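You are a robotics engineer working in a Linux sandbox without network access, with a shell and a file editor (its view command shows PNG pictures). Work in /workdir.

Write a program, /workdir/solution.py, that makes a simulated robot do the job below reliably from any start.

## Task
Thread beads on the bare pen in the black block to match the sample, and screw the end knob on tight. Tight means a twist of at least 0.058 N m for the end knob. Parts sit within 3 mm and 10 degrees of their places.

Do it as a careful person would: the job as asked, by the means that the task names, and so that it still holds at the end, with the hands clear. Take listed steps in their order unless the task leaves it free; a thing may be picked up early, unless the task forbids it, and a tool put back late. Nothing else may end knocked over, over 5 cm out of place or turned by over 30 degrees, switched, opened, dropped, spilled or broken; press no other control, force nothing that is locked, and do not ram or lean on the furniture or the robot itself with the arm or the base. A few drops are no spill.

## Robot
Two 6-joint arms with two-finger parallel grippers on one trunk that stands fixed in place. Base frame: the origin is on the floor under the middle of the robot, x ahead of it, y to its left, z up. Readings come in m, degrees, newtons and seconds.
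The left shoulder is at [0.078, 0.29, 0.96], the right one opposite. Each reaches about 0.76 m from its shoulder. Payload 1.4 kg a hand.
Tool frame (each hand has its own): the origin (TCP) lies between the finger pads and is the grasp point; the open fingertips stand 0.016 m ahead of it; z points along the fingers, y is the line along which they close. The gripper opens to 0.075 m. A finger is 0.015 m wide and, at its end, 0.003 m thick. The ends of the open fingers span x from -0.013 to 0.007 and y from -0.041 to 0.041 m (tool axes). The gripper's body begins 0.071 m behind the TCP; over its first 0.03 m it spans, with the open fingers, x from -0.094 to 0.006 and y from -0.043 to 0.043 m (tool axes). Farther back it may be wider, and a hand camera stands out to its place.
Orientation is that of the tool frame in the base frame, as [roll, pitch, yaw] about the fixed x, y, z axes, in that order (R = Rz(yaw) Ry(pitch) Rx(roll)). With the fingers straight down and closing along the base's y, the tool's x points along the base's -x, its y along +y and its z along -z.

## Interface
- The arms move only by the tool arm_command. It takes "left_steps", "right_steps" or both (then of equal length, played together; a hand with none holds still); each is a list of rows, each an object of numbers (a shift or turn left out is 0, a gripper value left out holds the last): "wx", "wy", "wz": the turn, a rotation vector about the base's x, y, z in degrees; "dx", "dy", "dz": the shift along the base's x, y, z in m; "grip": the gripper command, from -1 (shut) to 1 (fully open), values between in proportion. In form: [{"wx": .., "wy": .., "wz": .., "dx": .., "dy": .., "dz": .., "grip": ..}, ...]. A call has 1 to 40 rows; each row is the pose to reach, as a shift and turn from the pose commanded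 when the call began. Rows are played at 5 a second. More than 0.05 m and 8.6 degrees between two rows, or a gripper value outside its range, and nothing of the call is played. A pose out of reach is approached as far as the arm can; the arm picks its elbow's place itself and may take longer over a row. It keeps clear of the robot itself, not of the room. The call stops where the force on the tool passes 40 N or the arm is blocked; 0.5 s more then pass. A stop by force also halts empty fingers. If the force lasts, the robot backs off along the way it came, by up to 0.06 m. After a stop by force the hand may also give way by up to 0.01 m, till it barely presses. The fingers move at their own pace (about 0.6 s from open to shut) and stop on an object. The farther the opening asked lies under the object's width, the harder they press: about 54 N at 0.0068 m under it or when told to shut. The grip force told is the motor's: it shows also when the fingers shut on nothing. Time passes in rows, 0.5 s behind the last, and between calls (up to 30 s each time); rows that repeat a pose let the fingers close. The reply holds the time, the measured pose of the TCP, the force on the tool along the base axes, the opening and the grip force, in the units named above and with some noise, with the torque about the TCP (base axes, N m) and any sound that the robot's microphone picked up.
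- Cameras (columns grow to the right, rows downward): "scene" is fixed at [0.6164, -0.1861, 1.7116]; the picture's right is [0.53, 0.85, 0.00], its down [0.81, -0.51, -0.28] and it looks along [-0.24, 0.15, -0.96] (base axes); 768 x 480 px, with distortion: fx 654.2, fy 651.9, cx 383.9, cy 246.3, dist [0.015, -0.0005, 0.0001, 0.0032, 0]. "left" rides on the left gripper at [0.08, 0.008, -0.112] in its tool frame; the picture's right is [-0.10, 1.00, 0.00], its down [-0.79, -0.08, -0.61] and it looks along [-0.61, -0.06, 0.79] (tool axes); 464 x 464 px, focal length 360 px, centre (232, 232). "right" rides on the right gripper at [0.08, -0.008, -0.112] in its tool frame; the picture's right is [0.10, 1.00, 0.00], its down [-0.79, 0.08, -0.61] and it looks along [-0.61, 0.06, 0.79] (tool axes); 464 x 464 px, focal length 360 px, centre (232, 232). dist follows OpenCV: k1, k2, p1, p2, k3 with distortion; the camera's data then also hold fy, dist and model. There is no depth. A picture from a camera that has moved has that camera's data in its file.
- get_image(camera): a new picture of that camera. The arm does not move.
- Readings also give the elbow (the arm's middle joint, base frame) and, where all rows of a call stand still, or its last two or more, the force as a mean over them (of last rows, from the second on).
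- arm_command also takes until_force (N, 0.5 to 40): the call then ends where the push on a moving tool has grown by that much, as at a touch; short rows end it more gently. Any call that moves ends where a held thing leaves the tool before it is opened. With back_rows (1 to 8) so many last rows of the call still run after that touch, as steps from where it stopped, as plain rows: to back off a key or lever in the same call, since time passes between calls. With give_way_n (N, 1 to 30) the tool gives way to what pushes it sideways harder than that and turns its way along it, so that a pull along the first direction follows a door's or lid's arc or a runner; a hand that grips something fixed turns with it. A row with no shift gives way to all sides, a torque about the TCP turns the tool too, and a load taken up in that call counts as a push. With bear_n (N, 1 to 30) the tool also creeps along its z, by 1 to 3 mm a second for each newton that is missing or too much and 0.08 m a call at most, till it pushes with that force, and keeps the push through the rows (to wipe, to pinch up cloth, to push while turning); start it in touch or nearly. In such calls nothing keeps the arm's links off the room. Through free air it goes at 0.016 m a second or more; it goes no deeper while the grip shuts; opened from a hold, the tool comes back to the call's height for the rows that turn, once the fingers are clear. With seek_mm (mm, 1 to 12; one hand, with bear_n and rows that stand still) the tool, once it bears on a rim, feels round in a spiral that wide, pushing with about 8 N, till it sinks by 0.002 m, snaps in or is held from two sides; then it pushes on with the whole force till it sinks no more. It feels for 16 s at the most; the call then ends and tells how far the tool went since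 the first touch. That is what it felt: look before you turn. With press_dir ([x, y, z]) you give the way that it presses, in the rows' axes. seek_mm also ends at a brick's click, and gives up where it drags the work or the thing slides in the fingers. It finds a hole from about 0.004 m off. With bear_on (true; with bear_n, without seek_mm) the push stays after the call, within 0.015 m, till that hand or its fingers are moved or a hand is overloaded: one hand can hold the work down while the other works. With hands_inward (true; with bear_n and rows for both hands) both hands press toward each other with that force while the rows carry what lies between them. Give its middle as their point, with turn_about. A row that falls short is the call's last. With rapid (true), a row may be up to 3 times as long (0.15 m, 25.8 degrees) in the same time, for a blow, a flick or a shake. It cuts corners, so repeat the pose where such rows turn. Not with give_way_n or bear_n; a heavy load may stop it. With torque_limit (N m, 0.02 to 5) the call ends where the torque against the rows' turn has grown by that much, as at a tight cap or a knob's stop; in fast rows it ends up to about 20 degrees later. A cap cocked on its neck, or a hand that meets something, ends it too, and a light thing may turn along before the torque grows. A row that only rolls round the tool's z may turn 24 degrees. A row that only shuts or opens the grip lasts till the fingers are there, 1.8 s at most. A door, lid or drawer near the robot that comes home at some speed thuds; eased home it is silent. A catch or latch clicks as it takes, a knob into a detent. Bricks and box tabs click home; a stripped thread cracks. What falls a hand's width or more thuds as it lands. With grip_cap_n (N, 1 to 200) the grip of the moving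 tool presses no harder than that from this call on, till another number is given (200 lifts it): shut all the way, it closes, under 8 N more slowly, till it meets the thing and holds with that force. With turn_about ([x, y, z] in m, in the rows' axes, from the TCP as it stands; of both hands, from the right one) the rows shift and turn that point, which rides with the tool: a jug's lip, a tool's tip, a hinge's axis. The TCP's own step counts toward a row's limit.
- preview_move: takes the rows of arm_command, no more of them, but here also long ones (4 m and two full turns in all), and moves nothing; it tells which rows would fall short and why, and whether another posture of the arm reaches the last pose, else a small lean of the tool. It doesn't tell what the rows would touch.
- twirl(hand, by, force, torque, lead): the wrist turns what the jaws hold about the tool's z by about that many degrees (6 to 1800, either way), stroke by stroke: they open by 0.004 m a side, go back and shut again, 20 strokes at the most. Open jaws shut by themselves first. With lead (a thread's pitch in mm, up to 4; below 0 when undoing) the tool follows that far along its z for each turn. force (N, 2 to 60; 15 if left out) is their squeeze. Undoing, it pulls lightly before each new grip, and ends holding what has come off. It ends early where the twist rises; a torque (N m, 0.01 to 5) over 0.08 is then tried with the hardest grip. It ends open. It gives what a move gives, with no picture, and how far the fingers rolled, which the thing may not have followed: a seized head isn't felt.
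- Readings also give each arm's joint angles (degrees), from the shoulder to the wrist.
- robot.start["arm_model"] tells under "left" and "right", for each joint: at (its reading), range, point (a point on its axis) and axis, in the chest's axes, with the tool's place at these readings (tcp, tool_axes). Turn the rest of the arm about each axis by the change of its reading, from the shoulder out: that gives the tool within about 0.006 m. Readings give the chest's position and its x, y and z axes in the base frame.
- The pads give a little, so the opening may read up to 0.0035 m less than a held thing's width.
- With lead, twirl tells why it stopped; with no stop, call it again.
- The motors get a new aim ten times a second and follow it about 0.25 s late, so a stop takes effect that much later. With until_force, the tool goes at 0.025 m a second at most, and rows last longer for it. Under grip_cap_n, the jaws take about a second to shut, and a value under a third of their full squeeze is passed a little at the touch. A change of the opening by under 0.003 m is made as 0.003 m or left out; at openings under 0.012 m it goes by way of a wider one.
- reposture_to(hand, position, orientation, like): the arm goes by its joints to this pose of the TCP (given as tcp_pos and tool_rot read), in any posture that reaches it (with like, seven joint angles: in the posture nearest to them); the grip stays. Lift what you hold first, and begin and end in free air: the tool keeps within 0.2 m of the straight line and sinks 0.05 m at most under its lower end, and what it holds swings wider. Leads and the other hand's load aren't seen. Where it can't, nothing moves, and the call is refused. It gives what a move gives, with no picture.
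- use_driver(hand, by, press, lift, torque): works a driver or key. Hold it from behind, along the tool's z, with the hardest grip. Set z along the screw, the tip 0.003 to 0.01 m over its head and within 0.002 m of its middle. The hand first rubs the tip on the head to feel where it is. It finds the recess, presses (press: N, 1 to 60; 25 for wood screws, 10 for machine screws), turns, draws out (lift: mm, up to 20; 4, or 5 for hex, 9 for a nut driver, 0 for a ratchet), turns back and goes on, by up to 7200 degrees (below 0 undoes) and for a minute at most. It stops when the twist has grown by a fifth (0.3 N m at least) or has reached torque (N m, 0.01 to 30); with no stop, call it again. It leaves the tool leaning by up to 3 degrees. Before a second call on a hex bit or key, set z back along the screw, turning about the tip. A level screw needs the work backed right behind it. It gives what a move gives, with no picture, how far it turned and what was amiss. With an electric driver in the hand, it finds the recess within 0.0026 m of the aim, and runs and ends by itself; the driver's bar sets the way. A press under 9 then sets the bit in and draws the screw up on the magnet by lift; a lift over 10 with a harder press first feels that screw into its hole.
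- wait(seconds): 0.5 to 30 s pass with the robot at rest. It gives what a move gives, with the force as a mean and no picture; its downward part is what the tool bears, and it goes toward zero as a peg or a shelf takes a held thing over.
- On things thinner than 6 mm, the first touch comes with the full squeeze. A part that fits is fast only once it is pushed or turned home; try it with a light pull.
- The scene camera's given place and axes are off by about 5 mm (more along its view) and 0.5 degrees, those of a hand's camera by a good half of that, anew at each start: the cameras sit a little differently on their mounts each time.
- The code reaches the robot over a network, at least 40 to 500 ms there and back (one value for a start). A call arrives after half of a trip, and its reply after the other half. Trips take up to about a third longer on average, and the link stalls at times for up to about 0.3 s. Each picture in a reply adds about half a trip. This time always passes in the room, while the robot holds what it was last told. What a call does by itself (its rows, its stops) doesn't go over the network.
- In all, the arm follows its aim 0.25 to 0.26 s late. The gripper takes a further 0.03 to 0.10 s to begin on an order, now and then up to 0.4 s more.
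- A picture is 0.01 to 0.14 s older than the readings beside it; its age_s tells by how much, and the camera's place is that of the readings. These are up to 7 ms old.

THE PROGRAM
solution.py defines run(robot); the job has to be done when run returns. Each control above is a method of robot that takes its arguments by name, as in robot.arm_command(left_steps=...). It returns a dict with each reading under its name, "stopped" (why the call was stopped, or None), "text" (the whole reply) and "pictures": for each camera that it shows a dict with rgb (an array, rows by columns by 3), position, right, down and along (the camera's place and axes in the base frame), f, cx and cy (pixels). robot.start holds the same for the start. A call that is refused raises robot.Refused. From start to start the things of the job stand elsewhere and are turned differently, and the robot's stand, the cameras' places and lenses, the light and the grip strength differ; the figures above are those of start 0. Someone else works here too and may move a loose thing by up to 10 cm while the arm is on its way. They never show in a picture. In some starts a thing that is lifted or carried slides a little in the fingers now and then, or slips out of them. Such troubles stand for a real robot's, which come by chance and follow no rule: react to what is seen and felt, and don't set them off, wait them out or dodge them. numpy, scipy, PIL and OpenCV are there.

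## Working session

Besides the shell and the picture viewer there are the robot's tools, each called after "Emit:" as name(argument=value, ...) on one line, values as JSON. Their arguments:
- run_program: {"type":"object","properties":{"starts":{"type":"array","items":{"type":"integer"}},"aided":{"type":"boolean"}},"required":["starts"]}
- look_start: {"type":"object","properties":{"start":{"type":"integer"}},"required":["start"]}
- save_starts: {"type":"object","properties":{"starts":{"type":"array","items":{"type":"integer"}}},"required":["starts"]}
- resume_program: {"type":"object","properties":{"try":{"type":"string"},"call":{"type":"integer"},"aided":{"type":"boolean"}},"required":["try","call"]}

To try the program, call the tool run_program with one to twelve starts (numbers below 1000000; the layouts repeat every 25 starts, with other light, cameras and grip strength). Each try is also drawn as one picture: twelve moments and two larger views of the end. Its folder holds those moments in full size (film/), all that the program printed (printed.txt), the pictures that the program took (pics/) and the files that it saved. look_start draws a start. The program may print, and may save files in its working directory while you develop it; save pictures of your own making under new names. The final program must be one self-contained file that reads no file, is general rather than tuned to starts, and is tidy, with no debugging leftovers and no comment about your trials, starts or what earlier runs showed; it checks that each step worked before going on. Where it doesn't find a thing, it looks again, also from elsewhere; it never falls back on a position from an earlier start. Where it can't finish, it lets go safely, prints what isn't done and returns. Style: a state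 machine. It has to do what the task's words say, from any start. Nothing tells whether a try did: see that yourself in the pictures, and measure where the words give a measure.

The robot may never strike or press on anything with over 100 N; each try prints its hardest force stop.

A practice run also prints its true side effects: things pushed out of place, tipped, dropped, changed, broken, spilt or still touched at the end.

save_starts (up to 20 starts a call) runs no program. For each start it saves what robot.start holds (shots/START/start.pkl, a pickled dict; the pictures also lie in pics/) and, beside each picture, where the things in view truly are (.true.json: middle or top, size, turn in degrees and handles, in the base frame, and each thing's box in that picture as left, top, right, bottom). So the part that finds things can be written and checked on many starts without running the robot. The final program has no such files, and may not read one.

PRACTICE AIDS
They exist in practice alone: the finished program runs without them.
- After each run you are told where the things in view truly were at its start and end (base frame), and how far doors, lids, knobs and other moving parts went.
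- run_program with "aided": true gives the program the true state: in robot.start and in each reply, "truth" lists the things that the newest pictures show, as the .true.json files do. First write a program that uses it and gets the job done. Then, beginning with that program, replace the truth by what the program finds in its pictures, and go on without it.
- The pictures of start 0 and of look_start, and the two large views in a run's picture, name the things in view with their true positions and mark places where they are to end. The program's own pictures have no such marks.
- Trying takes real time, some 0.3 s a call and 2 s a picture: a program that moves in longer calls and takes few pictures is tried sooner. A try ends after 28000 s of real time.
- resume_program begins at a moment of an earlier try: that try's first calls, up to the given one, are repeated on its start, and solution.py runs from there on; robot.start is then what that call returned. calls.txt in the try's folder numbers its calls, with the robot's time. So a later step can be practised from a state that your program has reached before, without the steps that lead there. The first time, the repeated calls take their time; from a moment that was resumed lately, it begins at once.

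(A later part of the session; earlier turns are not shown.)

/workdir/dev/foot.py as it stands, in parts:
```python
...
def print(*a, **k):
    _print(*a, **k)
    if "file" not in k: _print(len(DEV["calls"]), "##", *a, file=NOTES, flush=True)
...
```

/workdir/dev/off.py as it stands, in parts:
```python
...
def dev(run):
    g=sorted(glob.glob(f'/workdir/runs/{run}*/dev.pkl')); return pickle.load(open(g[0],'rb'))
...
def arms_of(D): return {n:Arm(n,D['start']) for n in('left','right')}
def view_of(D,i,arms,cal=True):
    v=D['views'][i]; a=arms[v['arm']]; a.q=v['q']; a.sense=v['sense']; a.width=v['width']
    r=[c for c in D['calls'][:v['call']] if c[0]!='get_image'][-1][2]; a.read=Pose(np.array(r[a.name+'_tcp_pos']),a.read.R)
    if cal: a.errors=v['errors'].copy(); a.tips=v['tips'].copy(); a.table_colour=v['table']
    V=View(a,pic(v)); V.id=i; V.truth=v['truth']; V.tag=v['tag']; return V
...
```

```bash
cd /workdir; sed -n 300,600p src/g_job.py; cat dev/foot.py; cat build.sh
```

```text
            side = close.view.across(place)
            place += side * (side @ (close.view.on_plane(close.pixel, place) - place))
        self.rig.land(arm, offset, place, 1.3 * MM, 0.9 * MM)
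        if norm(place - arm.pose.at(offset)) > 3 * MM:
            raise Trouble("the fingers do not get to the part")
        self.rig.grip(arm, 0)
        self.held = arm.pose.local(place) * [1, 0, 1]
        self.check_hold()
        self.rig.rise(arm)
        return self.set_down if roll or not self.threading(arm, tilt) else self.align

    def sight(self, place, reach):
        """The picking hand's sighting of its part within reach of a place."""
        view, kind = self.rig.look(self.grasp.arm), self.kind
        mask = np.maximum(view.standing(), np.maximum(view.mask(kind), 0.4 * (kind is KNOB)))
        seen = examine(view, kind, place, view.pixels(reach, place), mask)
        if reach > 5 * MM:
            seen = examine(view, kind, view.at_height(seen.pixel, place[2]), 3, mask)
        note("  sight", view.id, kind.name, view.at_height(seen.pixel, place[2]) * 1e3, "%.2f %.2f" % (seen.share, kind.oddness(seen.colour)), seen.pixel - view.project(place))
        return seen

    def holding(self):
        return -1 * MM < 2 * self.kind.radius - self.grasp.arm.width < 4 * MM

    def check_hold(self):
        if not self.holding():
            raise Trouble(f"the fingers do not hold the {self.kind.name}")

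    # ------------------------------------------------------------ threading

    def over_pen(self, arm, azimuth, tilt, height, offset):
        """The joints that hold a part on the pen's axis at a height, if there is room for the arm."""
        q = arm.solve(hand_pose(flat(self.pen) + height * UP, azimuth, tilt, offset))
        if q is None or self.ground.room(arm.balls(q, AJAR), tower(self.sample)) < 12 * MM:
            return None
        return q

    def threading(self, arm, tilt):
        """The hand's azimuth over the pen and a pose from which the other hand can watch."""
        key = arm, tilt, self.done, self.failures["align", self.done]
        if key not in self.ways:
            self.ways[key] = self.plan_threading(arm, tilt) if tilt > 19 * DEG else None
        return self.ways[key]

    def plan_threading(self, arm, tilt):
        offset, ways = grip_point(self.kind, tilt), []
        wanted = (135 + 5 * (self.failures["align", self.done] % 3)) * DEG
        for swing in range(-30, 71, 10):
            azimuth = arm.bearing(self.pen) + swing * DEG * arm.inward
            path = [self.over_pen(arm, azimuth, tilt, height, offset) for height in (TIP + 0.04, TIP + 0.01, self.seat)]
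            if all(q is not None for q in path):
                busy = np.vstack([arm.balls(q, AJAR) for q in path])
                for post in self.posts[self.rig.other(arm)]:
                    error = abs(abs(wrap(azimuth - post.azimuth)) - wanted)
                    if error < 18 * DEG:
                        cost = abs(swing - 22) / 40 + strain(path[1]) + post.cost + (error / (9 * DEG)) ** 2
                        ways.append((cost, azimuth, post, busy))
        for cost, azimuth, post, busy in sorted(ways, key=lambda way: way[0]):
            if gap_between(post.balls, busy) > 0.03:
                return Threading(cost, azimuth, post.pose)
        return None

    def rod_offset(self, views):
        """How far across some like views the rod's tip lies from the pen's axis, and how much higher."""
        side = views[0].across(self.tip)
        bead = self.seated(views[0], self.done - 1) if TIP - self.seat < 20 * MM else None
        guess, reach = (np.zeros(3), 9 * MM) if bead is None else (bead, 1.5 * MM)
        offset, clear = find_rod(views, self.foot, self.tip + flat(guess), self.seat + 2 * MM, reach)
        note("  ", views[-1].id, "rod %.1f %.3f" % ((guess @ side + offset) * 1e3, clear))
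        if clear > 0.01:
            return guess + offset * side
        if bead is None:
            raise Trouble(f"the {views[0].arm.name} camera does not show the rod")
        return guess

    def measure(self, plate):
        """Where the held part has to go to sit on the rod's tip, as both cameras see it.

        The plate is the watching camera's picture from before the part came down.
        """
        arm, kind = self.grasp.arm, self.kind
        own, watch = self.rig.look(arm), self.rig.look(plate.arm)
        DEV.setdefault("fits", []).append(dict(view=watch.id, own=own.id, plate=plate.id, part=arm.pose.at(self.held), kind=kind.name, tip=self.tip, seat=self.seat, done=self.done))
        shift, rod = find_held(watch, plate, arm, kind, arm.pose.at(self.held)), self.rod_offset([plate, watch])
        sides = np.array([own.across(self.tip), plate.across(self.tip)])
        offsets = np.sum(sides * [self.rod_offset([own]), rod - shift], axis=1)
        level = np.r_[np.linalg.solve(sides[:, :2], offsets), 0]
        height = plate.on_plane(plate.project(self.tip + rod - shift), self.tip + level)[2] if rod[2] else TIP
        return flat(self.tip) + level + (height + kind.half) * UP

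    def align(self):
        """Carry the part over the rod and line it up with the tip."""
        arm, tilt = self.grasp.arm, self.grasp.tilt
        way, watcher = self.threading(arm, tilt), self.rig.other(arm)
        if way is None:
            raise Trouble("there is no room over the pen")
        note("  thread", (way.azimuth - arm.bearing(self.pen)) / DEG, wrap(way.azimuth - azimuth_of(way.watch.R[:, 2])) / DEG, way.cost, norm(way.watch.times(watcher.mount()).p - self.tip))
        self.rig.park(watcher)
        self.rig.travel(arm, hand_pose(self.tip + 40 * MM * UP, way.azimuth, tilt, self.held))
        self.rig.travel(watcher, way.watch, OPEN)
        plate, trial = self.rig.look(watcher), TRIALS[self.failures["align", self.done]] * heading(way.azimuth)
        target, targets = self.tip + self.kind.half * UP, []
        for tolerance in [3 * MM] + [0.4 * MM] * 6:
            self.check_hold()
            self.rig.hover(arm, self.held, target, 7 * MM, tolerance)
            targets.append(self.measure(plate) + trial)
            target = np.median(targets[-3:], axis=0)
            miss = target - arm.crossing(self.held, target[2])
            note("  miss %.2f" % (norm(miss) * 1e3), (targets[-1] - self.tip) * 1e3)
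            if norm(miss) < 0.5 * MM and norm(flat(targets[-1] - target)) < 1 * MM:
                self.set_on_rod(target[2])
                return self.lower
        raise Trouble("the part does not line up with the rod")

    def set_on_rod(self, height):
        """Sink the part past the height at which the rod's tip would stop it.

        The knob goes in no farther than the arm gives, so it is tried with a pull: the pen has to follow.
        """
        arm = self.grasp.arm
        self.in_doubt = True
        self.rig.sink(arm, self.held, height - (7 * MM if self.kind is KNOB else 12 * MM))
        note("  sunk", (arm.pose.at(self.held) - flat(self.tip) - height * UP) * 1e3)
        if self.kind is KNOB:
            self.rig.follow(arm, self.rig.line(arm, arm.pose, arm.pose.moved(11 * MM * UP)))
            lift = arm.pose.at(self.held)[2] - height + 4 * MM
            note("  deep %.1f" % (lift * 1e3))
            if self.seated(self.rig.look(arm), self.done - 1, lift) is not None:
                return self.rig.sink(arm, self.held, height - 7 * MM)
        elif arm.pose.at(self.held)[2] < height - 5 * MM:
            return
        self.in_doubt = False
        raise Trouble(f"the {self.kind.name} did not go onto the rod")

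    def lower(self):
        """Take the part down the rod, which stands the pen upright, and let go."""
        arm = self.grasp.arm
        start, place = arm.pose, arm.pose.at(self.held)
        height = min(place[2], self.rest(self.done)[2] + 3 * MM)
        end = flat(place + (self.foot - place) * (place[2] - height) / (place[2] - self.foot[2])) + height * UP
        if self.kind is KNOB:
            end = flat(self.pen) + (place[2] - 2 * MM) * UP
        self.held = None
        self.rig.follow(arm, self.rig.line(arm, start, start.moved(end - place)))
        self.let_go(arm)
        return self.confirm

    def let_go(self, arm):
        self.rig.grip(arm, min(arm.width + 12 * MM, OPEN))
        if self.grasp and arm is self.grasp.arm:
            self.held = None
        self.rig.rise(arm)

    def confirm(self):
        if self.kind is not KNOB and self.seated(self.rig.look(self.rig.other(self.grasp.arm)), self.done) is None:
            raise Trouble(f"the {self.kind.name} bead is not on the pen")
        return self.advance

    def advance(self):
        print(f"the {self.kind.name} is on the rod")
        self.done, self.tried, self.in_doubt = self.done + 1, [], False
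        return self.choose if self.done < len(self.order) else self.screw

    # ------------------------------------------------------------ screwing

    def arc(self, arm, tilt, azimuths, height):
        """The joints that take the fingertips round the pen's axis; None where there is no room."""
        return [self.over_pen(arm, azimuth, tilt, height, grip_point(KNOB, tilt)) for azimuth in azimuths]

    def stroke_plan(self):
        """The arm, tilt and azimuths of the widest clockwise stroke, and a pose to watch it from."""
        plans = []
        for arm, tilt in product(self.arms, np.radians([40, 35, 45, 30, 50])):
            azimuths = arm.bearing(self.pen) - np.radians(np.arange(-60, 61, 5))
            free = [q is not None for q in self.arc(arm, tilt, azimuths, TIP + 10 * MM)]
            for first, count in product(range(len(azimuths)), (15, 13, 11, 9, 7)):
                if sum(free[first:first + count]) == count:
                    cost = -count + abs(first + count // 2 - 12) / 3 + abs(tilt / DEG - 40) / 5 + 5 * arm.distance(self.pen)
                    plans.append((cost, arm, tilt, azimuths[first:first + count]))
        posts = {arm: self.find_posts(self.rig.other(arm), self.pen, COLLAR) for arm in self.arms}
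        for _, arm, tilt, azimuths in sorted(plans, key=lambda plan: plan[0]):
            path = self.arc(arm, tilt, azimuths[::2], TIP)
            if all(q is not None for q in path):
                busy = np.vstack([arm.balls(q, AJAR) for q in path])
                for post in posts[arm]:
                    if gap_between(post.balls, busy) > 0.03:
                        return arm, tilt, azimuths, post.pose
        raise Trouble("there is no room to turn the knob")

    def screw(self):
        """Turn the knob stroke by stroke until it drags the block along.

        Most of a stroke is made with a light grip that slips on the seated knob; only its last
        degrees are made with the full grip. The block resists with well over the twist asked for.
        """
        for each in self.arms:
            self.rig.park(each)
        arm, tilt, azimuths, watch = self.stroke_plan()
        note("  stroke", arm.name, tilt / DEG, (azimuths[[0, -1]] - arm.bearing(self.pen)) / DEG)
        watcher, offset = self.rig.other(arm), grip_point(KNOB, tilt)
        knob = flat(self.pen) + (self.rest(-1)[2] + 0.5 * MM) * UP
        self.rig.travel(watcher, watch, OPEN)
        self.rig.travel(arm, hand_pose(knob + 20 * MM * UP, azimuths[0], tilt, offset), AJAR)
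        bead = self.seated(self.rig.look(arm), len(self.order) - 2)
        if bead is None:
            raise Trouble("the pen is not where it was")
        knob[2] += bead[2]
        turns = [block_turn(self.rig.look(watcher), self.pen, np.arange(0, 90) * DEG)]

        def swing(angles, lift):
            return [self.rig.joints(arm, hand_pose(knob + lift * UP, azimuth, tilt, offset)) for azimuth in angles]

        for stroke in range(int(10 * 2 * np.pi / np.ptp(azimuths))):
            self.rig.follow(arm, swing(azimuths[::-1] if stroke else azimuths[:1], 6 * MM))
            self.rig.land(arm, offset, knob, 2 * MM, 1.5 * MM)
            self.rig.grip(arm, 0, 14)
            note("  grip", (arm.pose.at(offset) - knob) * 1e3, arm.width * 1e3, DEV['calls'][-1][2][arm.name + '_grasp_force'])
            if not 11 * MM < arm.width < 16 * MM:
                self.done -= arm.width < 8 * MM
                raise Trouble("the fingers do not hold the knob")
            self.rig.follow(arm, swing(azimuths[1:-3], -3 * MM))
            self.rig.grip(arm, 0)
            self.rig.follow(arm, swing(azimuths[-3:], -3 * MM))
            note("  end ", (arm.pose.at(offset) - knob) * 1e3, arm.width * 1e3)
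            self.rig.grip(arm, AJAR)
            turns.append(block_turn(self.rig.look(watcher), self.pen, turns[-1] + np.arange(-25, 8) * DEG))
            note("stroke", stroke, "block %.1f" % ((turns[-1] - turns[0]) / DEG))
            if np.median(turns[-5:-1]) - turns[-1] > 5.5 * DEG:
                self.tight = True
                self.rig.rise(arm)
                return self.verify
        raise Trouble("the knob does not get tight")

    # ------------------------------------------------------------ troubles and the end

    def free_spots(self):
        """Places on the bare table, those within the easiest reach of both arms first."""
        places = [flat(self.pen) + TABLE * UP - distance * heading(azimuth_of(self.pen) + swing)
                  for distance, swing in product(np.arange(0.11, 0.3, 0.03), np.radians(range(-90, 91, 15)))]
        for place in sorted(places, key=lambda each: max(abs(arm.distance(each) - 0.4) for arm in self.arms)):
            if (all(norm(place - thing.place) > 0.05 for thing in self.things)
                    and all(seen_empty(self.views, place + 0.025 * heading(a)) for a in range(6))):
                yield place

    def set_down(self):
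        """Stand the held part on a free spot."""
        arm, _, tilt, roll, _ = self.grasp
        others = [np.r_[other.place, other.kind.radius] for other in self.things] + self.rig.towers
        for place, swing in product(self.free_spots(), np.radians([0, 25, -25])):
            place = place + self.kind.half * UP
            pose = hand_pose(place, arm.bearing(place) + swing, tilt, self.held, roll)
            q = arm.solve(pose)
            if (q is not None and self.ground.room(arm.balls(q, AJAR) + [0, 0, 0.01, 0.01], others) > -1 * MM
                    and self.rig.can_descend(arm, pose, AJAR)):
                self.rig.park(self.rig.other(arm))
                self.rig.travel(arm, pose.moved(8 * MM * UP))
                self.rig.sink(arm, self.held, place[2] - 2 * MM)
                self.things.append(Thing(self.kind, flat(arm.pose.at(self.held)) + place[2] * UP))
                self.let_go(arm)
                return self.search if self.failures["align", self.done] else self.choose
        raise Trouble("there is no free spot on the table")

    def holder(self):
        """The arm that carries a part, if one does."""
        return self.grasp.arm if self.held is not None and self.holding() else None

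    def recover(self):
        """Get the hands clear, then try again or look at how things stand."""
        holder = self.holder()
        for arm in self.arms:
            self.rig.anchor(arm)
            if arm is not holder:
                self.rig.grip(arm, max(AJAR, arm.width))
            self.rig.rise(arm)
        if holder:
            return self.set_down if self.failures["align", self.done] % 3 == 0 else self.align
        self.held = None
        if self.order and self.done == len(self.order):
            return self.screw
        return self.search if self.posts else self.survey

    def finish(self):
        """Put down what is still held, clear the hands and tell how far the job got."""
        for arm in self.arms:
            try:
                if arm is self.holder():
                    self.rig.rise(arm)
                    self.set_down()
                self.let_go(arm)
                self.rig.park(arm)
            except (Trouble, self.rig.robot.Refused) as trouble:
                print(f"finish: {trouble}")
        left = [kind.name for kind in self.order[self.done:]] if self.order else ["threading"]
        print("done: the beads match the sample and the knob is tight" if self.tight
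              else "not done: " + ", ".join(left + ["tightening"]))


def run(robot):
    Job(robot).run()


# ---- dev only
import pickle, sys, traceback, time
np.set_printoptions(precision=1, suppress=True, linewidth=200)
DEV = dict(calls=[], views=[], notes=[])
class Logged:
    def __init__(s, r): s._r = r; s.start = r.start; s.Refused = r.Refused; DEV['start'] = r.start; DEV['truth'] = r.start.get('truth')
    def __getattr__(s, fn):
        def call(**k):
            r = getattr(s._r, fn)(**k)
            DEV['calls'].append((fn, k, {a: b for a, b in r.items() if a != 'pictures'}))
            if 'truth' in r: DEV['truth'] = r['truth']
            ex = [l for l in r['text'].split('\n') if l and not l.startswith(('left_', 'right_', 'chest', 'clock', 'taken', 'head pan', 'left joints allow', 'right joints allow'))]
            if ex or r.get('stopped'): print('  !!', len(DEV['calls']), r.get('stopped'), str(ex)[:200])
            return r
        return call
NOTES = open("notes.txt", "w")
def note(*a): print(len(DEV["calls"]), *a, file=NOTES, flush=True)
_print = print
def print(*a, **k):
    _print(*a, **k)
    if "file" not in k: _print(len(DEV["calls"]), "##", *a, file=NOTES, flush=True)
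_vi = View.__init__
def _view(s, arm, picture):
    _vi(s, arm, picture); s.id = len(DEV['views'])
    p = dict(picture); p['rgb'] = cv2.imencode('.png', p['rgb'])[1]
    DEV['views'].append(dict(arm=arm.name, q=arm.q, sense=arm.sense, width=arm.width, picture=p, truth=DEV['truth'], call=len(DEV['calls']),
        tag=[f.name for f in traceback.extract_stack()[-6:-2]], errors=arm.errors.copy(), tips=arm.tips.copy(), table=arm.table_colour))
_run = run
def run(robot):
    View.__init__ = _view; t = time.time(); c = time.process_time()
    try: _run(Logged(robot))
    except Exception: traceback.print_exc(file=sys.stdout)
    finally:
        print('calls', len(DEV['calls']), 'views', len(DEV['views']), 'real %.0f cpu %.0f' % (time.time() - t, time.process_time() - c))
        pickle.dump(DEV, open('dev.pkl', 'wb'))
#!/bin/sh
# build.sh [final | extra files...]
cd /workdir
cat src/*.py > dev/prog.py
if [ "$1" = final ]; then cp dev/prog.py solution.py; else cat dev/prog.py "$@" dev/foot.py > solution.py; fi
python -m py_compile solution.py && wc -l dev/prog.py
```

```bash
cd /workdir; ls runs | tail -14; for s in 112 124; do echo == $s; grep -nE "stroke|##" runs/034_start$s/notes.txt | tail -90 | awk '{printf "%s | ", $0} END {print ""}'; done; cat runs/034_start110/printed.txt | tail -30; cat dev/off.py
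```

```text
033_start111
033_start112
033_start115
033_start121
034_start108
034_start110
034_start111
034_start112
034_start114
034_start115
034_start116
034_start118
034_start122
034_start124
== 112
844:1467 stroke 26 block -6.0 | 849:1476 stroke 27 block -6.0 | 854:1485 stroke 28 block -6.0 | 860:1495 stroke 29 block -6.0 | 865:1504 stroke 30 block -6.0 | 870:1513 stroke 31 block -6.0 | 875:1522 stroke 32 block -6.0 | 880:1531 stroke 33 block -6.0 | 885:1540 stroke 34 block -6.0 | 890:1549 stroke 35 block -7.0 | 895:1558 stroke 36 block -7.0 | 900:1567 stroke 37 block -7.0 | 905:1576 stroke 38 block -7.0 | 911:1586 stroke 39 block -7.0 | 916:1595 stroke 40 block -7.0 | 921:1604 stroke 41 block -7.0 | 926:1613 stroke 42 block -7.0 | 931:1622 stroke 43 block -8.0 | 936:1631 stroke 44 block -8.0 | 941:1640 stroke 45 block -8.0 | 946:1649 stroke 46 block -8.0 | 951:1658 stroke 47 block -8.0 | 956:1667 stroke 48 block -9.0 | 961:1676 stroke 49 block -9.0 | 966:1685 stroke 50 block -9.0 | 967:1685 ## screw: the knob does not get tight | 968:1694   stroke right 40.0 [ 35. -35.] | 973:1707 stroke 0 block 0.0 | 977:1715 stroke 1 block 0.0 | 981:1723 stroke 2 block 0.0 | 985:1731 stroke 3 block 0.0 | 989:1739 stroke 4 block -1.0 | 993:1747 stroke 5 block -1.0 | 997:1755 stroke 6 block -2.0 | 1001:1763 stroke 7 block -2.0 | 1005:1771 stroke 8 block -3.0 | 1009:1779 stroke 9 block -4.0 | 1013:1787 stroke 10 block -5.0 | 1017:1795 stroke 11 block -5.0 | 1021:1803 stroke 12 block -4.0 | 1025:1811 stroke 13 block -5.0 | 1029:1819 stroke 14 block -5.0 | 1034:1828 stroke 15 block -5.0 | 1038:1836 stroke 16 block -5.0 | 1043:1845 stroke 17 block -5.0 | 1047:1853 stroke 18 block -5.0 | 1052:1862 stroke 19 block -5.0 | 1057:1871 stroke 20 block -5.0 | 1062:1880 stroke 21 block -5.0 | 1068:1890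 stroke 22 block -5.0 | 1072:1898 stroke 23 block -5.0 | 1077:1907 stroke 24 block -5.0 | 1082:1916 stroke 25 block -6.0 | 1086:1924 stroke 26 block -6.0 | 1091:1933 stroke 27 block -6.0 | 1096:1942 stroke 28 block -6.0 | 1101:1951 stroke 29 block -6.0 | 1105:1959 stroke 30 block -6.0 | 1110:1968 stroke 31 block -7.0 | 1115:1977 stroke 32 block -7.0 | 1120:1986 stroke 33 block -8.0 | 1125:1995 stroke 34 block -9.0 | 1130:2004 stroke 35 block -9.0 | 1135:2013 stroke 36 block -10.0 | 1140:2022 stroke 37 block -10.0 | 1145:2031 stroke 38 block -10.0 | 1150:2040 stroke 39 block -10.0 | 1155:2049 stroke 40 block -10.0 | 1160:2058 stroke 41 block -10.0 | 1165:2067 stroke 42 block -10.0 | 1170:2076 stroke 43 block -10.0 | 1175:2085 stroke 44 block -11.0 | 1180:2094 stroke 45 block -11.0 | 1185:2103 stroke 46 block -11.0 | 1190:2112 stroke 47 block -11.0 | 1195:2121 stroke 48 block -11.0 | 1200:2130 stroke 49 block -11.0 | 1205:2139 stroke 50 block -11.0 | 1206:2139 ## screw: the knob does not get tight | 1207:2147   stroke right 40.0 [ 35. -35.] | 1212:2160 stroke 0 block -1.0 | 1217:2169 stroke 1 block -1.0 | 1221:2177 stroke 2 block 0.0 | 1225:2185 stroke 3 block -1.0 | 1229:2193 stroke 4 block -1.0 | 1233:2201 stroke 5 block -2.0 | 1237:2209 stroke 6 block -5.0 | 1241:2217 stroke 7 block -8.0 | 1251:2227 ## done: the beads match the sample and the knob is tight | 1252:2227 ## calls 2227 views 316 real 4282 cpu 96 | 
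== 124
455:770 stroke 3 block 0.0 | 459:778 stroke 4 block -1.0 | 463:786 stroke 5 block -1.0 | 467:794 stroke 6 block 0.0 | 471:802 stroke 7 block -1.0 | 475:810 stroke 8 block -1.0 | 479:818 stroke 9 block 0.0 | 483:826 stroke 10 block -2.0 | 487:834 stroke 11 block -1.0 | 491:842 stroke 12 block -1.0 | 496:851 stroke 13 block -2.0 | 500:859 stroke 14 block -2.0 | 505:868 stroke 15 block -2.0 | 509:876 stroke 16 block -2.0 | 513:884 stroke 17 block -2.0 | 517:892 stroke 18 block -2.0 | 521:900 stroke 19 block -2.0 | 525:908 stroke 20 block -3.0 | 529:916 stroke 21 block -4.0 | 534:925 stroke 22 block -3.0 | 538:933 stroke 23 block -4.0 | 543:942 stroke 24 block -5.0 | 548:951 stroke 25 block -6.0 | 552:959 stroke 26 block -6.0 | 557:968 stroke 27 block -7.0 | 562:977 stroke 28 block -7.0 | 567:986 stroke 29 block -7.0 | 571:994 stroke 30 block -8.0 | 576:1003 stroke 31 block -8.0 | 580:1011 stroke 32 block -8.0 | 585:1020 stroke 33 block -8.0 | 590:1029 stroke 34 block -8.0 | 595:1038 stroke 35 block -8.0 | 600:1047 stroke 36 block -8.0 | 605:1056 stroke 37 block -8.0 | 610:1065 stroke 38 block -8.0 | 615:1074 stroke 39 block -8.0 | 620:1083 stroke 40 block -8.0 | 625:1092 stroke 41 block -9.0 | 629:1100 stroke 42 block -9.0 | 634:1109 stroke 43 block -9.0 | 639:1118 stroke 44 block -9.0 | 644:1127 stroke 45 block -9.0 | 649:1136 stroke 46 block -9.0 | 654:1145 stroke 47 block -9.0 | 659:1154 stroke 48 block -9.0 | 664:1163 stroke 49 block -9.0 | 669:1172 stroke 50 block -9.0 | 670:1172 ## screw: the knob does not get tight | 671:1180   stroke right 40.0 [ 35. -35.] | 676:1192 stroke 0 block 1.0 | 680:1200 stroke 1 block 0.0 | 684:1208 stroke 2 block 0.0 | 688:1216 stroke 3 block 0.0 | 692:1224 stroke 4 block 0.0 | 696:1232 stroke 5 block 0.0 | 700:1240 stroke 6 block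 0.0 | 704:1248 stroke 7 block 0.0 | 708:1256 stroke 8 block 0.0 | 712:1264 stroke 9 block 0.0 | 716:1272 stroke 10 block 0.0 | 720:1280 stroke 11 block 0.0 | 724:1288 stroke 12 block 0.0 | 728:1296 stroke 13 block 0.0 | 732:1304 stroke 14 block 0.0 | 736:1312 stroke 15 block -1.0 | 740:1320 stroke 16 block -1.0 | 744:1328 stroke 17 block -1.0 | 748:1336 stroke 18 block -1.0 | 752:1344 stroke 19 block -1.0 | 756:1352 stroke 20 block -5.0 | 760:1360 stroke 21 block -5.0 | 764:1368 stroke 22 block -6.0 | 768:1376 stroke 23 block -8.0 | 772:1384 stroke 24 block -9.0 | 776:1392 stroke 25 block -9.0 | 780:1400 stroke 26 block -9.0 | 784:1408 stroke 27 block -9.0 | 789:1417 stroke 28 block -9.0 | 793:1425 stroke 29 block -9.0 | 797:1433 stroke 30 block -9.0 | 801:1441 stroke 31 block -9.0 | 805:1449 stroke 32 block -9.0 | 809:1457 stroke 33 block -9.0 | 813:1465 stroke 34 block -10.0 | 817:1473 stroke 35 block -12.0 | 822:1482 stroke 36 block -19.0 | 826:1490 ## the purple does not show in its place | 835:1492 ## not done: tightening | 836:1492 ## calls 1492 views 231 real 3078 cpu 81 | 
sample: gold, purple, white, pink, teal, gold, knob
the gold is on the rod
the purple is on the rod
the white is on the rod
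the pink is on the rod
the teal is on the rod
pick: the fingers do not get to the part
pick: the fingers do not get to the part
pick: the fingers do not hold the gold
pick: the fingers do not get to the part
pick: the fingers do not hold the gold
pick: the fingers do not hold the gold
choose: no gold is in view and within reach
choose: no gold is in view and within reach
choose: no gold is in view and within reach
choose: no gold is in view and within reach
choose: no gold is in view and within reach
import sys,glob,pickle,time; sys.path.insert(0,'/workdir/dev')
from prog import *
import prog
from common import sheet,crop,lab
np.set_printoptions(precision=2,suppress=True,linewidth=220)
def dev(run):
    g=sorted(glob.glob(f'/workdir/runs/{run}*/dev.pkl')); return pickle.load(open(g[0],'rb'))
def pic(v):
    p=dict(v['picture']); p['rgb']=cv2.imdecode(p['rgb'],1); return p
def arms_of(D): return {n:Arm(n,D['start']) for n in('left','right')}
def view_of(D,i,arms,cal=True):
    v=D['views'][i]; a=arms[v['arm']]; a.q=v['q']; a.sense=v['sense']; a.width=v['width']
    r=[c for c in D['calls'][:v['call']] if c[0]!='get_image'][-1][2]; a.read=Pose(np.array(r[a.name+'_tcp_pos']),a.read.R)
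    if cal: a.errors=v['errors'].copy(); a.tips=v['tips'].copy(); a.table_colour=v['table']
    V=View(a,pic(v)); V.id=i; V.truth=v['truth']; V.tag=v['tag']; return V
def things(D,n=None):
    T={}
    for t in [D['start'].get('truth',[])]+[v['truth'] or [] for v in D['views'][:n]]:
        for x in t: T[x['name'],tuple(x['centre'])]=x
    return list(T.values())
def half(im): return cv2.resize(im,None,fx=.5,fy=.5,interpolation=cv2.INTER_AREA)
STARTS=(100,101,103,108,110,112,117,119,120)
def calibrated(s):
    C=pickle.load(open('/workdir/dev/cal21.pkl','rb'))[s]; D=dev('021_start%d'%s); A=arms_of(D)
    for n,a in A.items(): a.errors,a.tips=C[n]
    return D,A,[view_of(D,i,A,0) for i in range(len(D['views']))]
```

```bash
cd /workdir/dev; cat common.py | head -40; cat > w32.py <<'E'
from off import *
run=sys.argv[1]
D=dev(run); A=arms_of(D)
ids=[i for i,v in enumerate(D['views']) if 'screw' in v['tag']]
print(len(ids),ids[:3],ids[-1])
print(D['views'][ids[3]]['truth'])
sel=ids[:2]+ids[10:110:10]
ims=[]
for i in sel[:12]:
    V=view_of(D,i,A); im=V.rgb.copy(); cv2.putText(im,str(i),(5,20),0,0.6,(255,0,0),2); ims.append(im)
while len(ims)%4: ims.append(np.zeros_like(ims[0]))
S=np.vstack([np.hstack(ims[k:k+4]) for k in range(0,len(ims),4)])
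cv2.imwrite('a.png',S[...,::-1])
E
python w32.py 034_start112
```

```text
import json,pickle,numpy as np,cv2
from PIL import Image
def load(s): return pickle.load(open(f'/workdir/shots/{s}/start.pkl','rb'))
def truth(s,c): return json.load(open(f'/workdir/shots/{s}/pics/000_{c}.true.json'))['things']
def alltruth(s):
    t={}
    for c in ['scene','left','right']:
        for th in truth(s,c): t[(th['name'],tuple(th['centre']))]=th
    return list(t.values())
def proj(p,X):
    X=np.atleast_2d(X)-p['position']
    x=X@p['right']/(X@p['along']); y=X@p['down']/(X@p['along'])
    if 'dist' in p:
        k1,k2,p1,p2,k3=p['dist']; r2=x*x+y*y; g=1+k1*r2+k2*r2**2+k3*r2**3
        x,y=x*g+2*p1*x*y+p2*(r2+2*x*x), y*g+p1*(r2+2*y*y)+2*p2*x*y
    return np.c_[p['f']*x+p['cx'],p.get('fy',p['f'])*y+p['cy']]
def sheet(ims,cols,fn):
    h=max(i.shape[0] for i in ims); w=max(i.shape[1] for i in ims)
    rows=(len(ims)+cols-1)//cols
    S=np.zeros((rows*h,cols*w,3),np.uint8)
    for k,i in enumerate(ims): S[k//cols*h:k//cols*h+i.shape[0],k%cols*w:k%cols*w+i.shape[1]]=i
    Image.fromarray(S).save(fn)
def crop(im,u,v,r,z):
    M=np.array([[z,0,z*(r-u)],[0,z,z*(r-v)]],float)
    return cv2.warpAffine(im,M,(int(2*r*z),int(2*r*z)),flags=cv2.INTER_CUBIC)
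def log(run):
    import glob
    return pickle.load(open(glob.glob(f'/workdir/runs/{run}*/log.pkl')[0],'rb'))
def pics(L,cam=None):
    return [(i,c,p) for i,e in enumerate(L) if i>0 for c,p in e[3].get('pictures',{}).items() if cam is None or c in cam]
def lab(im,t):
    im=im.copy(); cv2.putText(im,str(t),(2,14),0,.5,(255,255,0)); return im
222 [92, 93, 94] 313
[{'name': 'gold spacer bead', 'centre': [0.442, -0.284, 0.887], 'size': [0.014, 0.014, 0.008], 'yaw': -9.0, 'tilt': 2, 'foot_top_z': [0.883, 0.891]}, {'name': 'purple round bead', 'centre': [0.44, -0.284, 0.835], 'size': [0.017, 0.017, 0.014], 'yaw': -26.0, 'tilt': 2, 'foot_top_z': [0.828, 0.842]}, {'name': 'white faceted bead', 'centre': [0.441, -0.284, 0.847], 'size': [0.018, 0.018, 0.01], 'yaw': -47.0, 'tilt': 2, 'foot_top_z': [0.842, 0.852]}, {'name': 'pink melon bead', 'centre': [0.441, -0.284, 0.86], 'size': [0.022, 0.022, 0.017], 'yaw': 94.0, 'tilt': 2, 'foot_top_z': [0.852, 0.869]}, {'name': 'teal round bead', 'centre': [0.441, -0.284, 0.876], 'size': [0.017, 0.017, 0.014], 'yaw': 127.0, 'tilt': 2, 'foot_top_z': [0.869, 0.883]}, {'name': 'gold spacer bead', 'centre': [0.44, -0.284, 0.824], 'size': [0.014, 0.014, 0.008], 'yaw': -40.0, 'tilt': 2, 'foot_top_z': [0.82, 0.828]}, {'name': 'end knob', 'centre': [0.443, -0.284, 0.901], 'size': [0.014, 0.014, 0.015], 'yaw': -39.0, 'tilt': 2, 'foot_top_z': [0.893, 0.909]}, {'name': 'bare pen', 'centre': [0.44, -0.284, 0.822], 'size': [0.013, 0.013, 0.152], 'yaw': -135.0, 'tilt': 2, 'foot_top_z': [0.746, 0.898]}, {'name': 'pen block', 'centre': [0.439, -0.284, 0.764], 'size': [0.07, 0.07, 0.048], 'yaw': -135.0, 'tilt': 0, 'foot_top_z': [0.74, 0.788]}, {'name': 'blue faceted bead', 'centre': [0.343, -0.371, 0.755], 'size': [0.018, 0.018, 0.01], 'yaw': -135.0, 'tilt':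 0, 'foot_top_z': [0.75, 0.76]}, {'name': 'yellow round bead', 'centre': [0.564, -0.224, 0.757], 'size': [0.017, 0.017, 0.014], 'yaw': -135.0, 'tilt': 0, 'foot_top_z': [0.75, 0.764]}, {'name': 'pin board', 'centre': [0.508, -0.169, 0.747], 'size': [0.04, 0.2, 0.015], 'yaw': -135.0, 'tilt': 0, 'foot_top_z': [0.74, 0.755]}, {'name': 'pin board', 'centre': [0.325, -0.353, 0.747], 'size': [0.04, 0.2, 0.015], 'yaw': -135.0, 'tilt': 0, 'foot_top_z': [0.74, 0.755]}, {'name': 'sample stand', 'centre': [0.689, -0.254, 0.823], 'size': [0.07, 0.07, 0.167], 'yaw': -114.0, 'tilt': 0, 'foot_top_z': [0.74, 0.907]}, {'name': 'sliding lid', 'centre': [0.691, 0.032, 0.749], 'size': [0.188, 0.126, 0.019], 'yaw': -45.0, 'tilt': 0, 'foot_top_z': [0.74, 0.759]}]
```

View /workdir/dev/a.png

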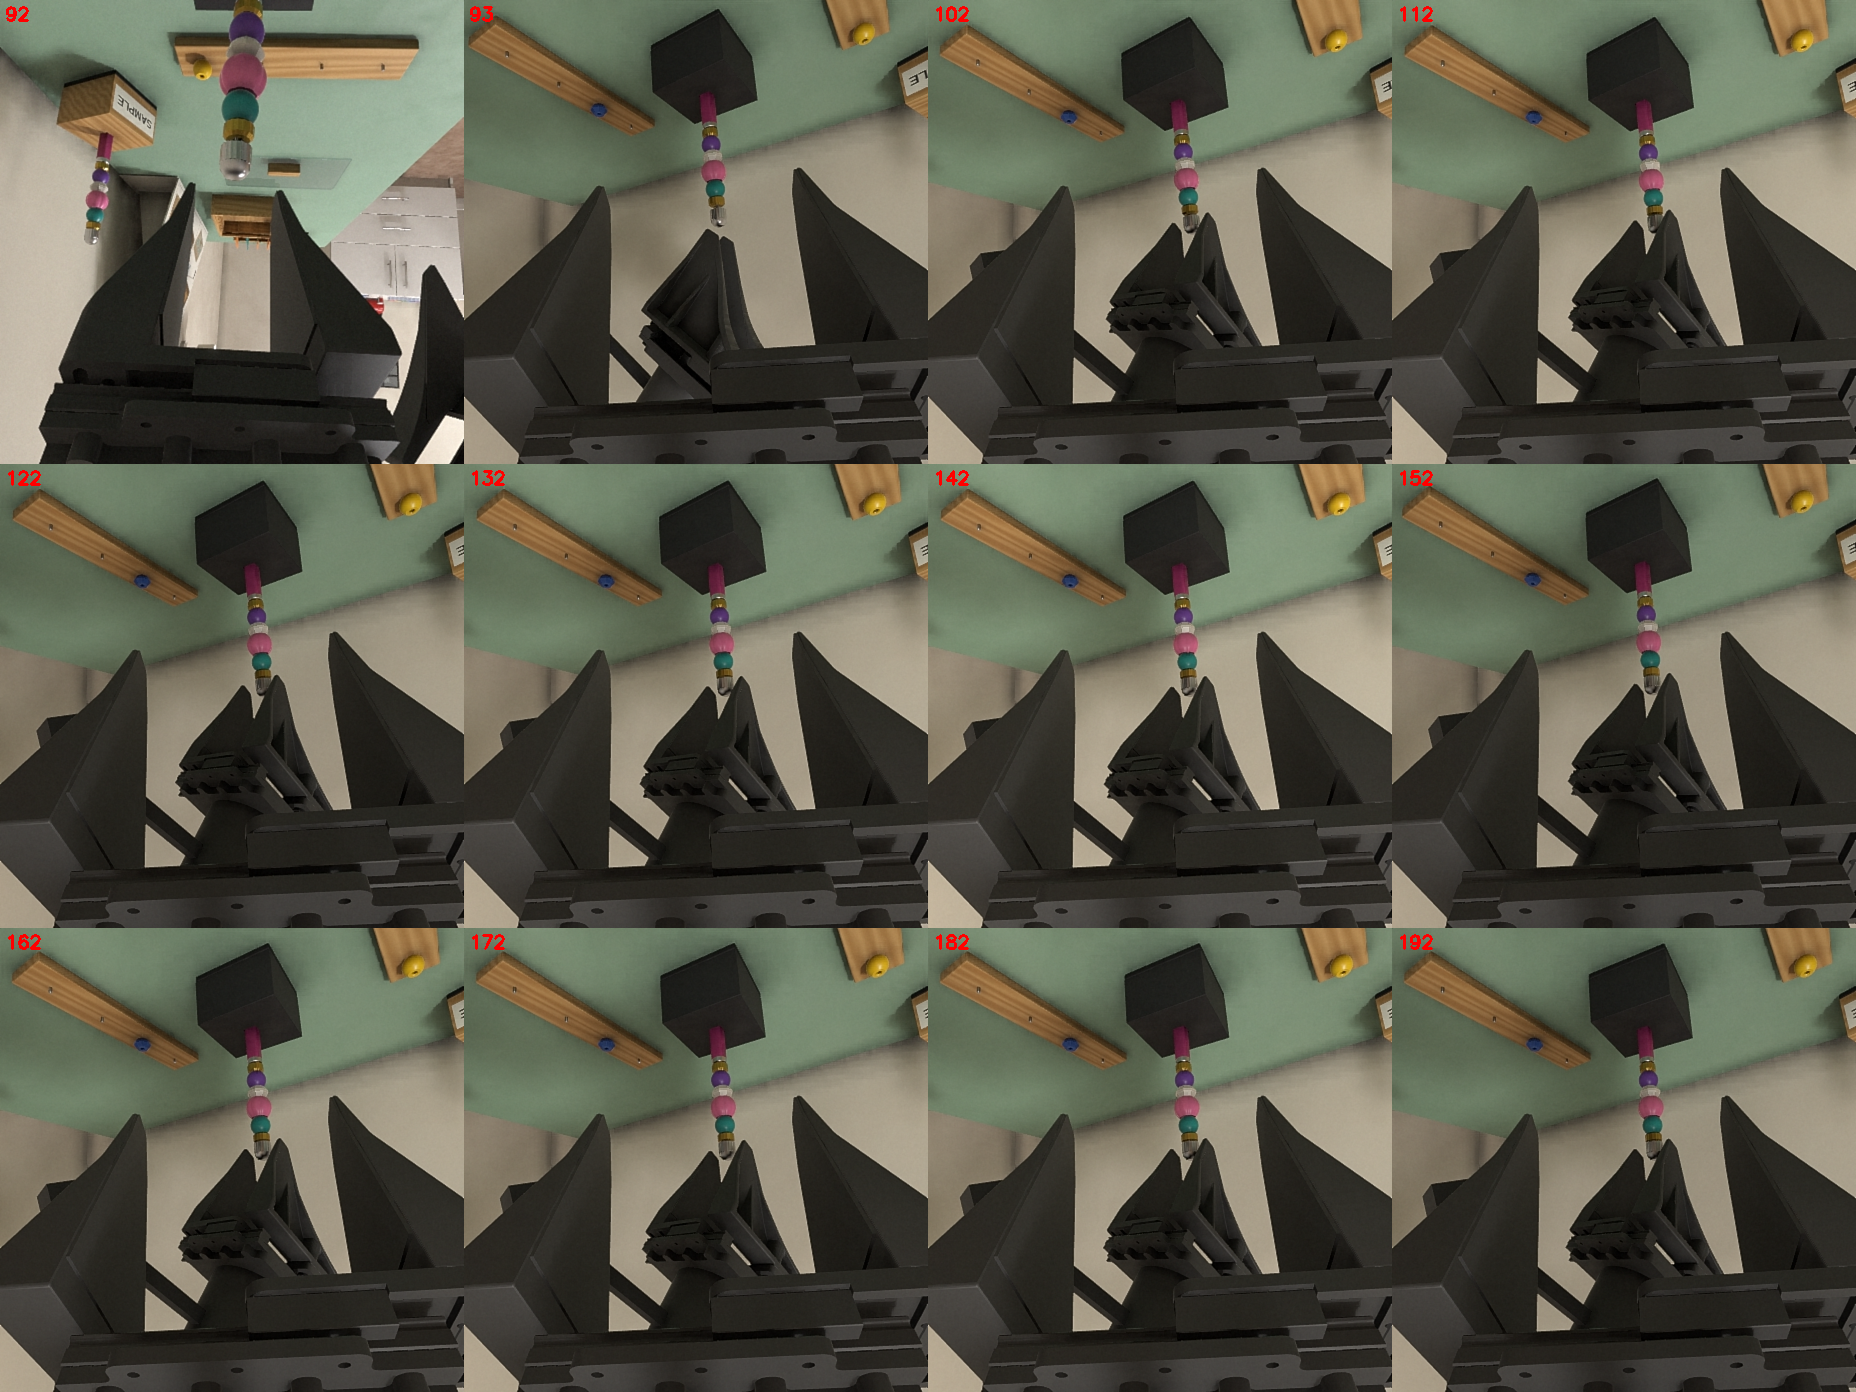

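```bash
cd /workdir/dev; cat > w33.py <<'E'
from off import *
for run in sys.argv[1:]:
    D=dev(run)
    ids=[i for i,v in enumerate(D['views']) if 'screw' in v['tag']]
    print('==',run)
    prev=None; out=[]
    for i in ids[1:75]:
        T={t['name']:t for t in D['views'][i]['truth']}
        if not all(k in T for k in('end knob','bare pen','pen block')): out.append('?'); continue
        k,p,b=T['end knob'],T['bare pen'],T['pen block']
        cur=np.array([k['yaw'],p['yaw'],b['yaw']])
        d=(cur-prev+180)%360-180 if prev is not None else cur*0
        prev=cur
        out.append('%d:k%d p%d b%d z%d'%(i,*d,round(k['centre'][2]*1e3)-898)+(' @%d,%d'%tuple(np.round(np.array(b['centre'][:2])*1e3)) if (i-ids[1])%10==0 else ''))
    print(' | '.join(out))
E
python w33.py 034_start112 034_start124 034_start111 034_start108; grep -E "stroke |grip|end " ../runs/034_start112/notes.txt | sed -n 1,100p | awk 'NR<8 || (NR>80)'
```

```text
== 034_start112
93:k0 p0 b0 z3 @439,-284 | 94:k-69 p0 b0 z3 | 95:k-70 p0 b0 z3 | 96:k-69 p0 b0 z3 | 97:k-70 p0 b0 z3 | 98:k-68 p0 b0 z3 | 99:k-69 p0 b0 z3 | 100:k-68 p0 b0 z3 | 101:k-69 p0 b0 z3 | 102:k-68 p0 b0 z2 | 103:k-68 p0 b0 z2 @439,-284 | 104:k-69 p0 b0 z2 | 105:k-68 p0 b0 z2 | 106:k-70 p0 b0 z2 | 107:k-69 p0 b0 z2 | 108:k-69 p0 b0 z2 | 109:k-69 p0 b0 z2 | 110:k-70 p0 b0 z2 | 111:k-69 p0 b0 z2 | 112:k-69 p0 b0 z1 | 113:k-69 p0 b0 z1 @439,-284 | 114:k-69 p0 b0 z1 | 115:k-68 p0 b0 z1 | 116:k-69 p0 b0 z1 | 117:k-68 p-2 b0 z1 | 118:k-69 p-1 b0 z1 | 119:k-68 p2 b0 z1 | 120:k-68 p0 b0 z1 | 121:k-68 p1 b0 z1 | 122:k-69 p-1 b0 z1 | 123:k-69 p-3 b0 z0 @440,-284 | 124:k-68 p4 b0 z0 | 125:k-52 p-1 b0 z0 | 126:k-28 p-2 b0 z0 | 127:k-15 p0 b0 z0 | 128:k-12 p1 b-1 z0 | 129:k-13 p0 b0 z0 | 130:k-8 p2 b0 z0 | 131:k-8 p0 b0 z0 | 132:k-1 p0 b0 z0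 | 133:k-5 p-3 b0 z0 @440,-284 | 134:k-1 p1 b0 z0 | 135:k-4 p-1 b0 z0 | 136:k-5 p5 b-1 z0 | 137:k-2 p0 b0 z0 | 138:k-5 p-3 b0 z0 | 139:k-3 p-1 b0 z0 | 140:k0 p1 b0 z0 | 141:k-1 p0 b0 z0 | 142:k-4 p-1 b0 z0 | 143:k-1 p0 b-1 z0 @439,-284 | 144:k0 p1 b0 z0 | 145:k0 p0 b0 z0 | 146:k0 p0 b0 z0 | 147:k-3 p-1 b0 z0 | 148:k0 p0 b0 z0 | 149:k-3 p-1 b0 z0 | 150:k0 p1 b0 z0 | 151:k-2 p0 b0 z0 | 152:k-1 p0 b0 z0 | 153:k-1 p0 b0 z0 @439,-284 | 154:k-2 p-1 b-1 z0 | 155:k-2 p-1 b0 z0 | 156:k-1 p0 b0 z0 | 157:k0 p1 b0 z0 | 158:k-2 p-2 b0 z0 | 159:k0 p1 b0 z0 | 160:k-1 p0 b0 z0 | 161:k-3 p-2 b0 z0 | 162:k-1 p0 b0 z0 | 163:k-1 p1 b-1 z0 @439,-284 | 164:k-2 p-1 b0 z0 | 165:k0 p1 b0 z0 | 166:k2 p3 b0 z0
== 034_start124
85:k0 p0 b0 z3 @439,-284 | 86:k-69 p-3 b0 z3 | 87:k-68 p3 b0 z3 | 88:k-68 p0 b0 z3 | 89:k-69 p0 b0 z3 | 90:k-69 p0 b0 z3 | 91:k-69 p0 b0 z3 | 92:k-69 p0 b0 z3 | 93:k-70 p0 b0 z3 | 94:k-68 p0 b0 z2 | 95:k-69 p0 b0 z2 @439,-283 | 96:k-68 p0 b0 z2 | 97:k-69 p0 b0 z2 | 98:k-68 p0 b0 z2 | 99:k-69 p0 b0 z2 | 100:k-67 p-1 b0 z2 | 101:k-69 p0 b0 z2 | 102:k-67 p0 b0 z2 | 103:k-68 p1 b0 z2 | 104:k-67 p0 b0 z2 | 105:k-68 p0 b0 z1 @439,-283 | 106:k-67 p0 b0 z1 | 107:k-68 p0 b0 z1 | 108:k-67 p0 b0 z1 | 109:k-69 p0 b0 z1 | 110:k-66 p-1 b0 z1 | 111:k-69 p1 b0 z1 | 112:k-66 p0 b0 z1 | 113:k-69 p0 b0 z1 | 114:k-67 p0 b0 z1 | 115:k-68 p0 b0 z0 @439,-283 | 116:k-66 p-1 b0 z0 | 117:k-66 p1 b0 z0 | 118:k-37 p-4 b0 z0 | 119:k-15 p1 b0 z0 | 120:k-9 p0 b0 z0 | 121:k-13 p1 b-1 z0 | 122:k-11 p1 b0 z0 | 123:k-3 p-1 b0 z0 | 124:k-8 p2 b0 z0 | 125:k-1 p0 b0 z0 @439,-283 | 126:k-3 p-2 b0 z0 | 127:k-1 p1 b0 z0 | 128:k-3 p-2 b0 z0 | 129:k-2 p0 b0 z0 | 130:k-2 p-1 b0 z0 | 131:k-2 p0 b-1 z0 | 132:k-7 p2 b-2 z0 | 133:k-3 p0 b0 z0 | 134:k-2 p-1 b0 z0 | 135:k-2 p-1 b-1 z0 @438,-283 | 136:k-2 p0 b0 z0 | 137:k0 p0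 b0 z0 | 138:k0 p0 b0 z0 | 139:k-3 p-2 b0 z0 | 140:k0 p1 b0 z0 | 141:k-3 p-1 b0 z0 | 142:k-2 p-1 b0 z0 | 143:k2 p3 b0 z0 | 144:k-2 p0 b0 z0 | 145:k-1 p0 b0 z0 @438,-283 | 146:k-2 p0 b-1 z0 | 147:k-2 p-2 b0 z0 | 148:k-1 p1 b0 z0 | 149:k-1 p0 b0 z0 | 150:k0 p1 b0 z0 | 151:k-2 p-2 b0 z0 | 152:k-1 p1 b0 z0 | 153:k-2 p-2 b0 z0 | 154:k-1 p1 b0 z0 | 155:k-1 p-1 b0 z0 @437,-282 | 156:k-1 p0 b-1 z0 | 157:k-1 p0 b0 z0 | 158:k-2 p-1 b0 z0
== 034_start111
110:k0 p0 b0 z3 @561,10 | 111:k-68 p-3 b0 z3 | 112:k-69 p1 b0 z3 | 113:k-68 p-2 b0 z3 | 114:k-67 p3 b0 z3 | 115:k-67 p-1 b0 z3 | 116:k-68 p1 b0 z3 | 117:k-67 p-1 b0 z3 | 118:k-69 p-1 b0 z3 | 119:k-67 p1 b0 z2 | 120:k-70 p2 b0 z2 @561,10 | 121:k-67 p-2 b0 z2 | 122:k-69 p0 b0 z2 | 123:k-68 p1 b0 z2 | 124:k-68 p-1 b0 z2 | 125:k-67 p0 b0 z2 | 126:k-69 p-1 b0 z2 | 127:k-68 p0 b0 z2 | 128:k-69 p1 b0 z2 | 129:k-69 p0 b0 z2 | 130:k-69 p2 b0 z1 @561,10 | 131:k-70 p-2 b0 z1 | 132:k-69 p1 b0 z1 | 133:k-69 p1 b0 z1 | 134:k-69 p0 b0 z1 | 135:k-69 p0 b0 z1 | 136:k-67 p-1 b0 z1 | 137:k-69 p0 b0 z1 | 138:k-67 p1 b0 z1 | 139:k-69 p0 b0 z1 | 140:k-66 p-1 b0 z0 @561,10 | 141:k-69 p1 b0 z0 | 142:k-60 p-2 b0 z0 | 143:k-44 p-1 b0 z0 | 144:k-13 p2 b-1 z0 | 145:k-13 p0 b0 z0 | 146:k-67 p-2 b0 z0 | 147:k-20 p-2 b0 z0 | 148:k5 p6 b0 z0 | 149:k-2 p0 b0 z0 | 150:k-3 p-2 b0 z0 @561,10 | 151:k-1 p0 b0 z0 | 152:k-1 p0 b0 z0 | 153:k-66 p-4 b0 z0 | 154:k3 p3 b0 z0 | 155:k-1 p-1 b-1 z0 | 156:k-1 p-1 b0 z0 | 157:k-2 p0 b-1 z0 | 158:k-1 p-1 b0 z0 | 159:k1 p2 b-2 z0 | 160:k-7 p-6 b-7 z0 @564,11
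== 034_start108
89:k0 p0 b0 z3 @439,-284 | 90:k-69 p-3 b0 z3 | 91:k-70 p3 b0 z3 | 92:k-69 p-1 b0 z3 | 93:k-69 p0 b0 z3 | 94:k-68 p-1 b0 z3 | 95:k-69 p2 b0 z3 | 96:k-68 p0 b0 z3 | 97:k-69 p0 b0 z3 | 98:k-68 p0 b0 z2 | 99:k-70 p0 b0 z2 @439,-283 | 100:k-68 p0 b0 z2 | 101:k-68 p0 b0 z2 | 102:k-68 p0 b0 z2 | 103:k-69 p0 b0 z2 | 104:k-68 p0 b0 z2 | 105:k-69 p0 b0 z2 | 106:k-68 p-1 b0 z2 | 107:k-69 p1 b0 z2 | 108:k-69 p0 b0 z1 | 109:k-69 p0 b0 z1 @439,-283 | 110:k-69 p0 b0 z1 | 111:k-69 p0 b0 z1 | 112:k-70 p0 b0 z1 | 113:k-68 p0 b0 z1 | 114:k-69 p0 b0 z1 | 115:k-68 p0 b0 z1 | 116:k-70 p0 b0 z1 | 117:k-67 p0 b0 z1 | 118:k-70 p0 b0 z1 | 119:k-67 p0 b0 z0 @439,-283 | 120:k-69 p-2 b0 z0 | 121:k-58 p0 b0 z0 | 122:k-35 p-1 b0 z0 | 123:k-14 p1 b0 z0 | 124:k-14 p0 b-1 z0 | 125:k-12 p1 b0 z0 | 126:k-7 p0 b-1 z0 | 127:k-10 p2 b0 z0 | 128:k-15 p-6 b-4 z0 | 129:k-1 p0 b-1 z0 @435,-282 | 130:k-3 p-1 b0 z0 | 131:k-8 p-6 b-3 z0 | 132:k-6 p-3 b-5 z0
317   stroke right 40.0 [ 35. -35.]
327   grip [1.8 0.5 1.3] 12.9 12.9
330   end  [ 3.1 -2.5  0.6] 12.6
332 stroke 0 block -2.0
336   grip [ 0.1 -0.4  0.3] 13.2 13.4
339   end  [ 2.7 -0.7 -0.3] 12.9
341 stroke 1 block -2.0
553   end  [ 0.1 -0.9 -1.3] 12.6
555 stroke 26 block -2.0
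558   grip [-1.  -1.6 -0.8] 13.2 13.1
561   end  [ 0.7  0.  -1. ] 12.6
563 stroke 27 block -1.0
567   grip [0.6 0.2 0.4] 12.9 13.1
570   end  [ 0.7 -0.7 -0.2] 12.6
572 stroke 28 block -2.0
576   grip [-0.1  1.  -1.8] 13.2 13.4
579   end  [-0.2 -0.1 -1.8] 12.9
581 stroke 29 block -2.0
585   grip [-1.  -0.   1.2] 12.9 12.3
588   end  [ 2.1 -1.4  0.5] 12.6
590 stroke 30 block -1.0
593   grip [-0.8 -1.5 -0.1] 13.2 12.9
596   end  [ 0.5  0.  -0.4] 12.6
598 stroke 31 block -2.0
602   grip [-0.4  0.7 -1.6] 13.2 13.3
605   end  [-0.  -0.3 -1.8] 12.6
607 stroke 32 block -2.0
```

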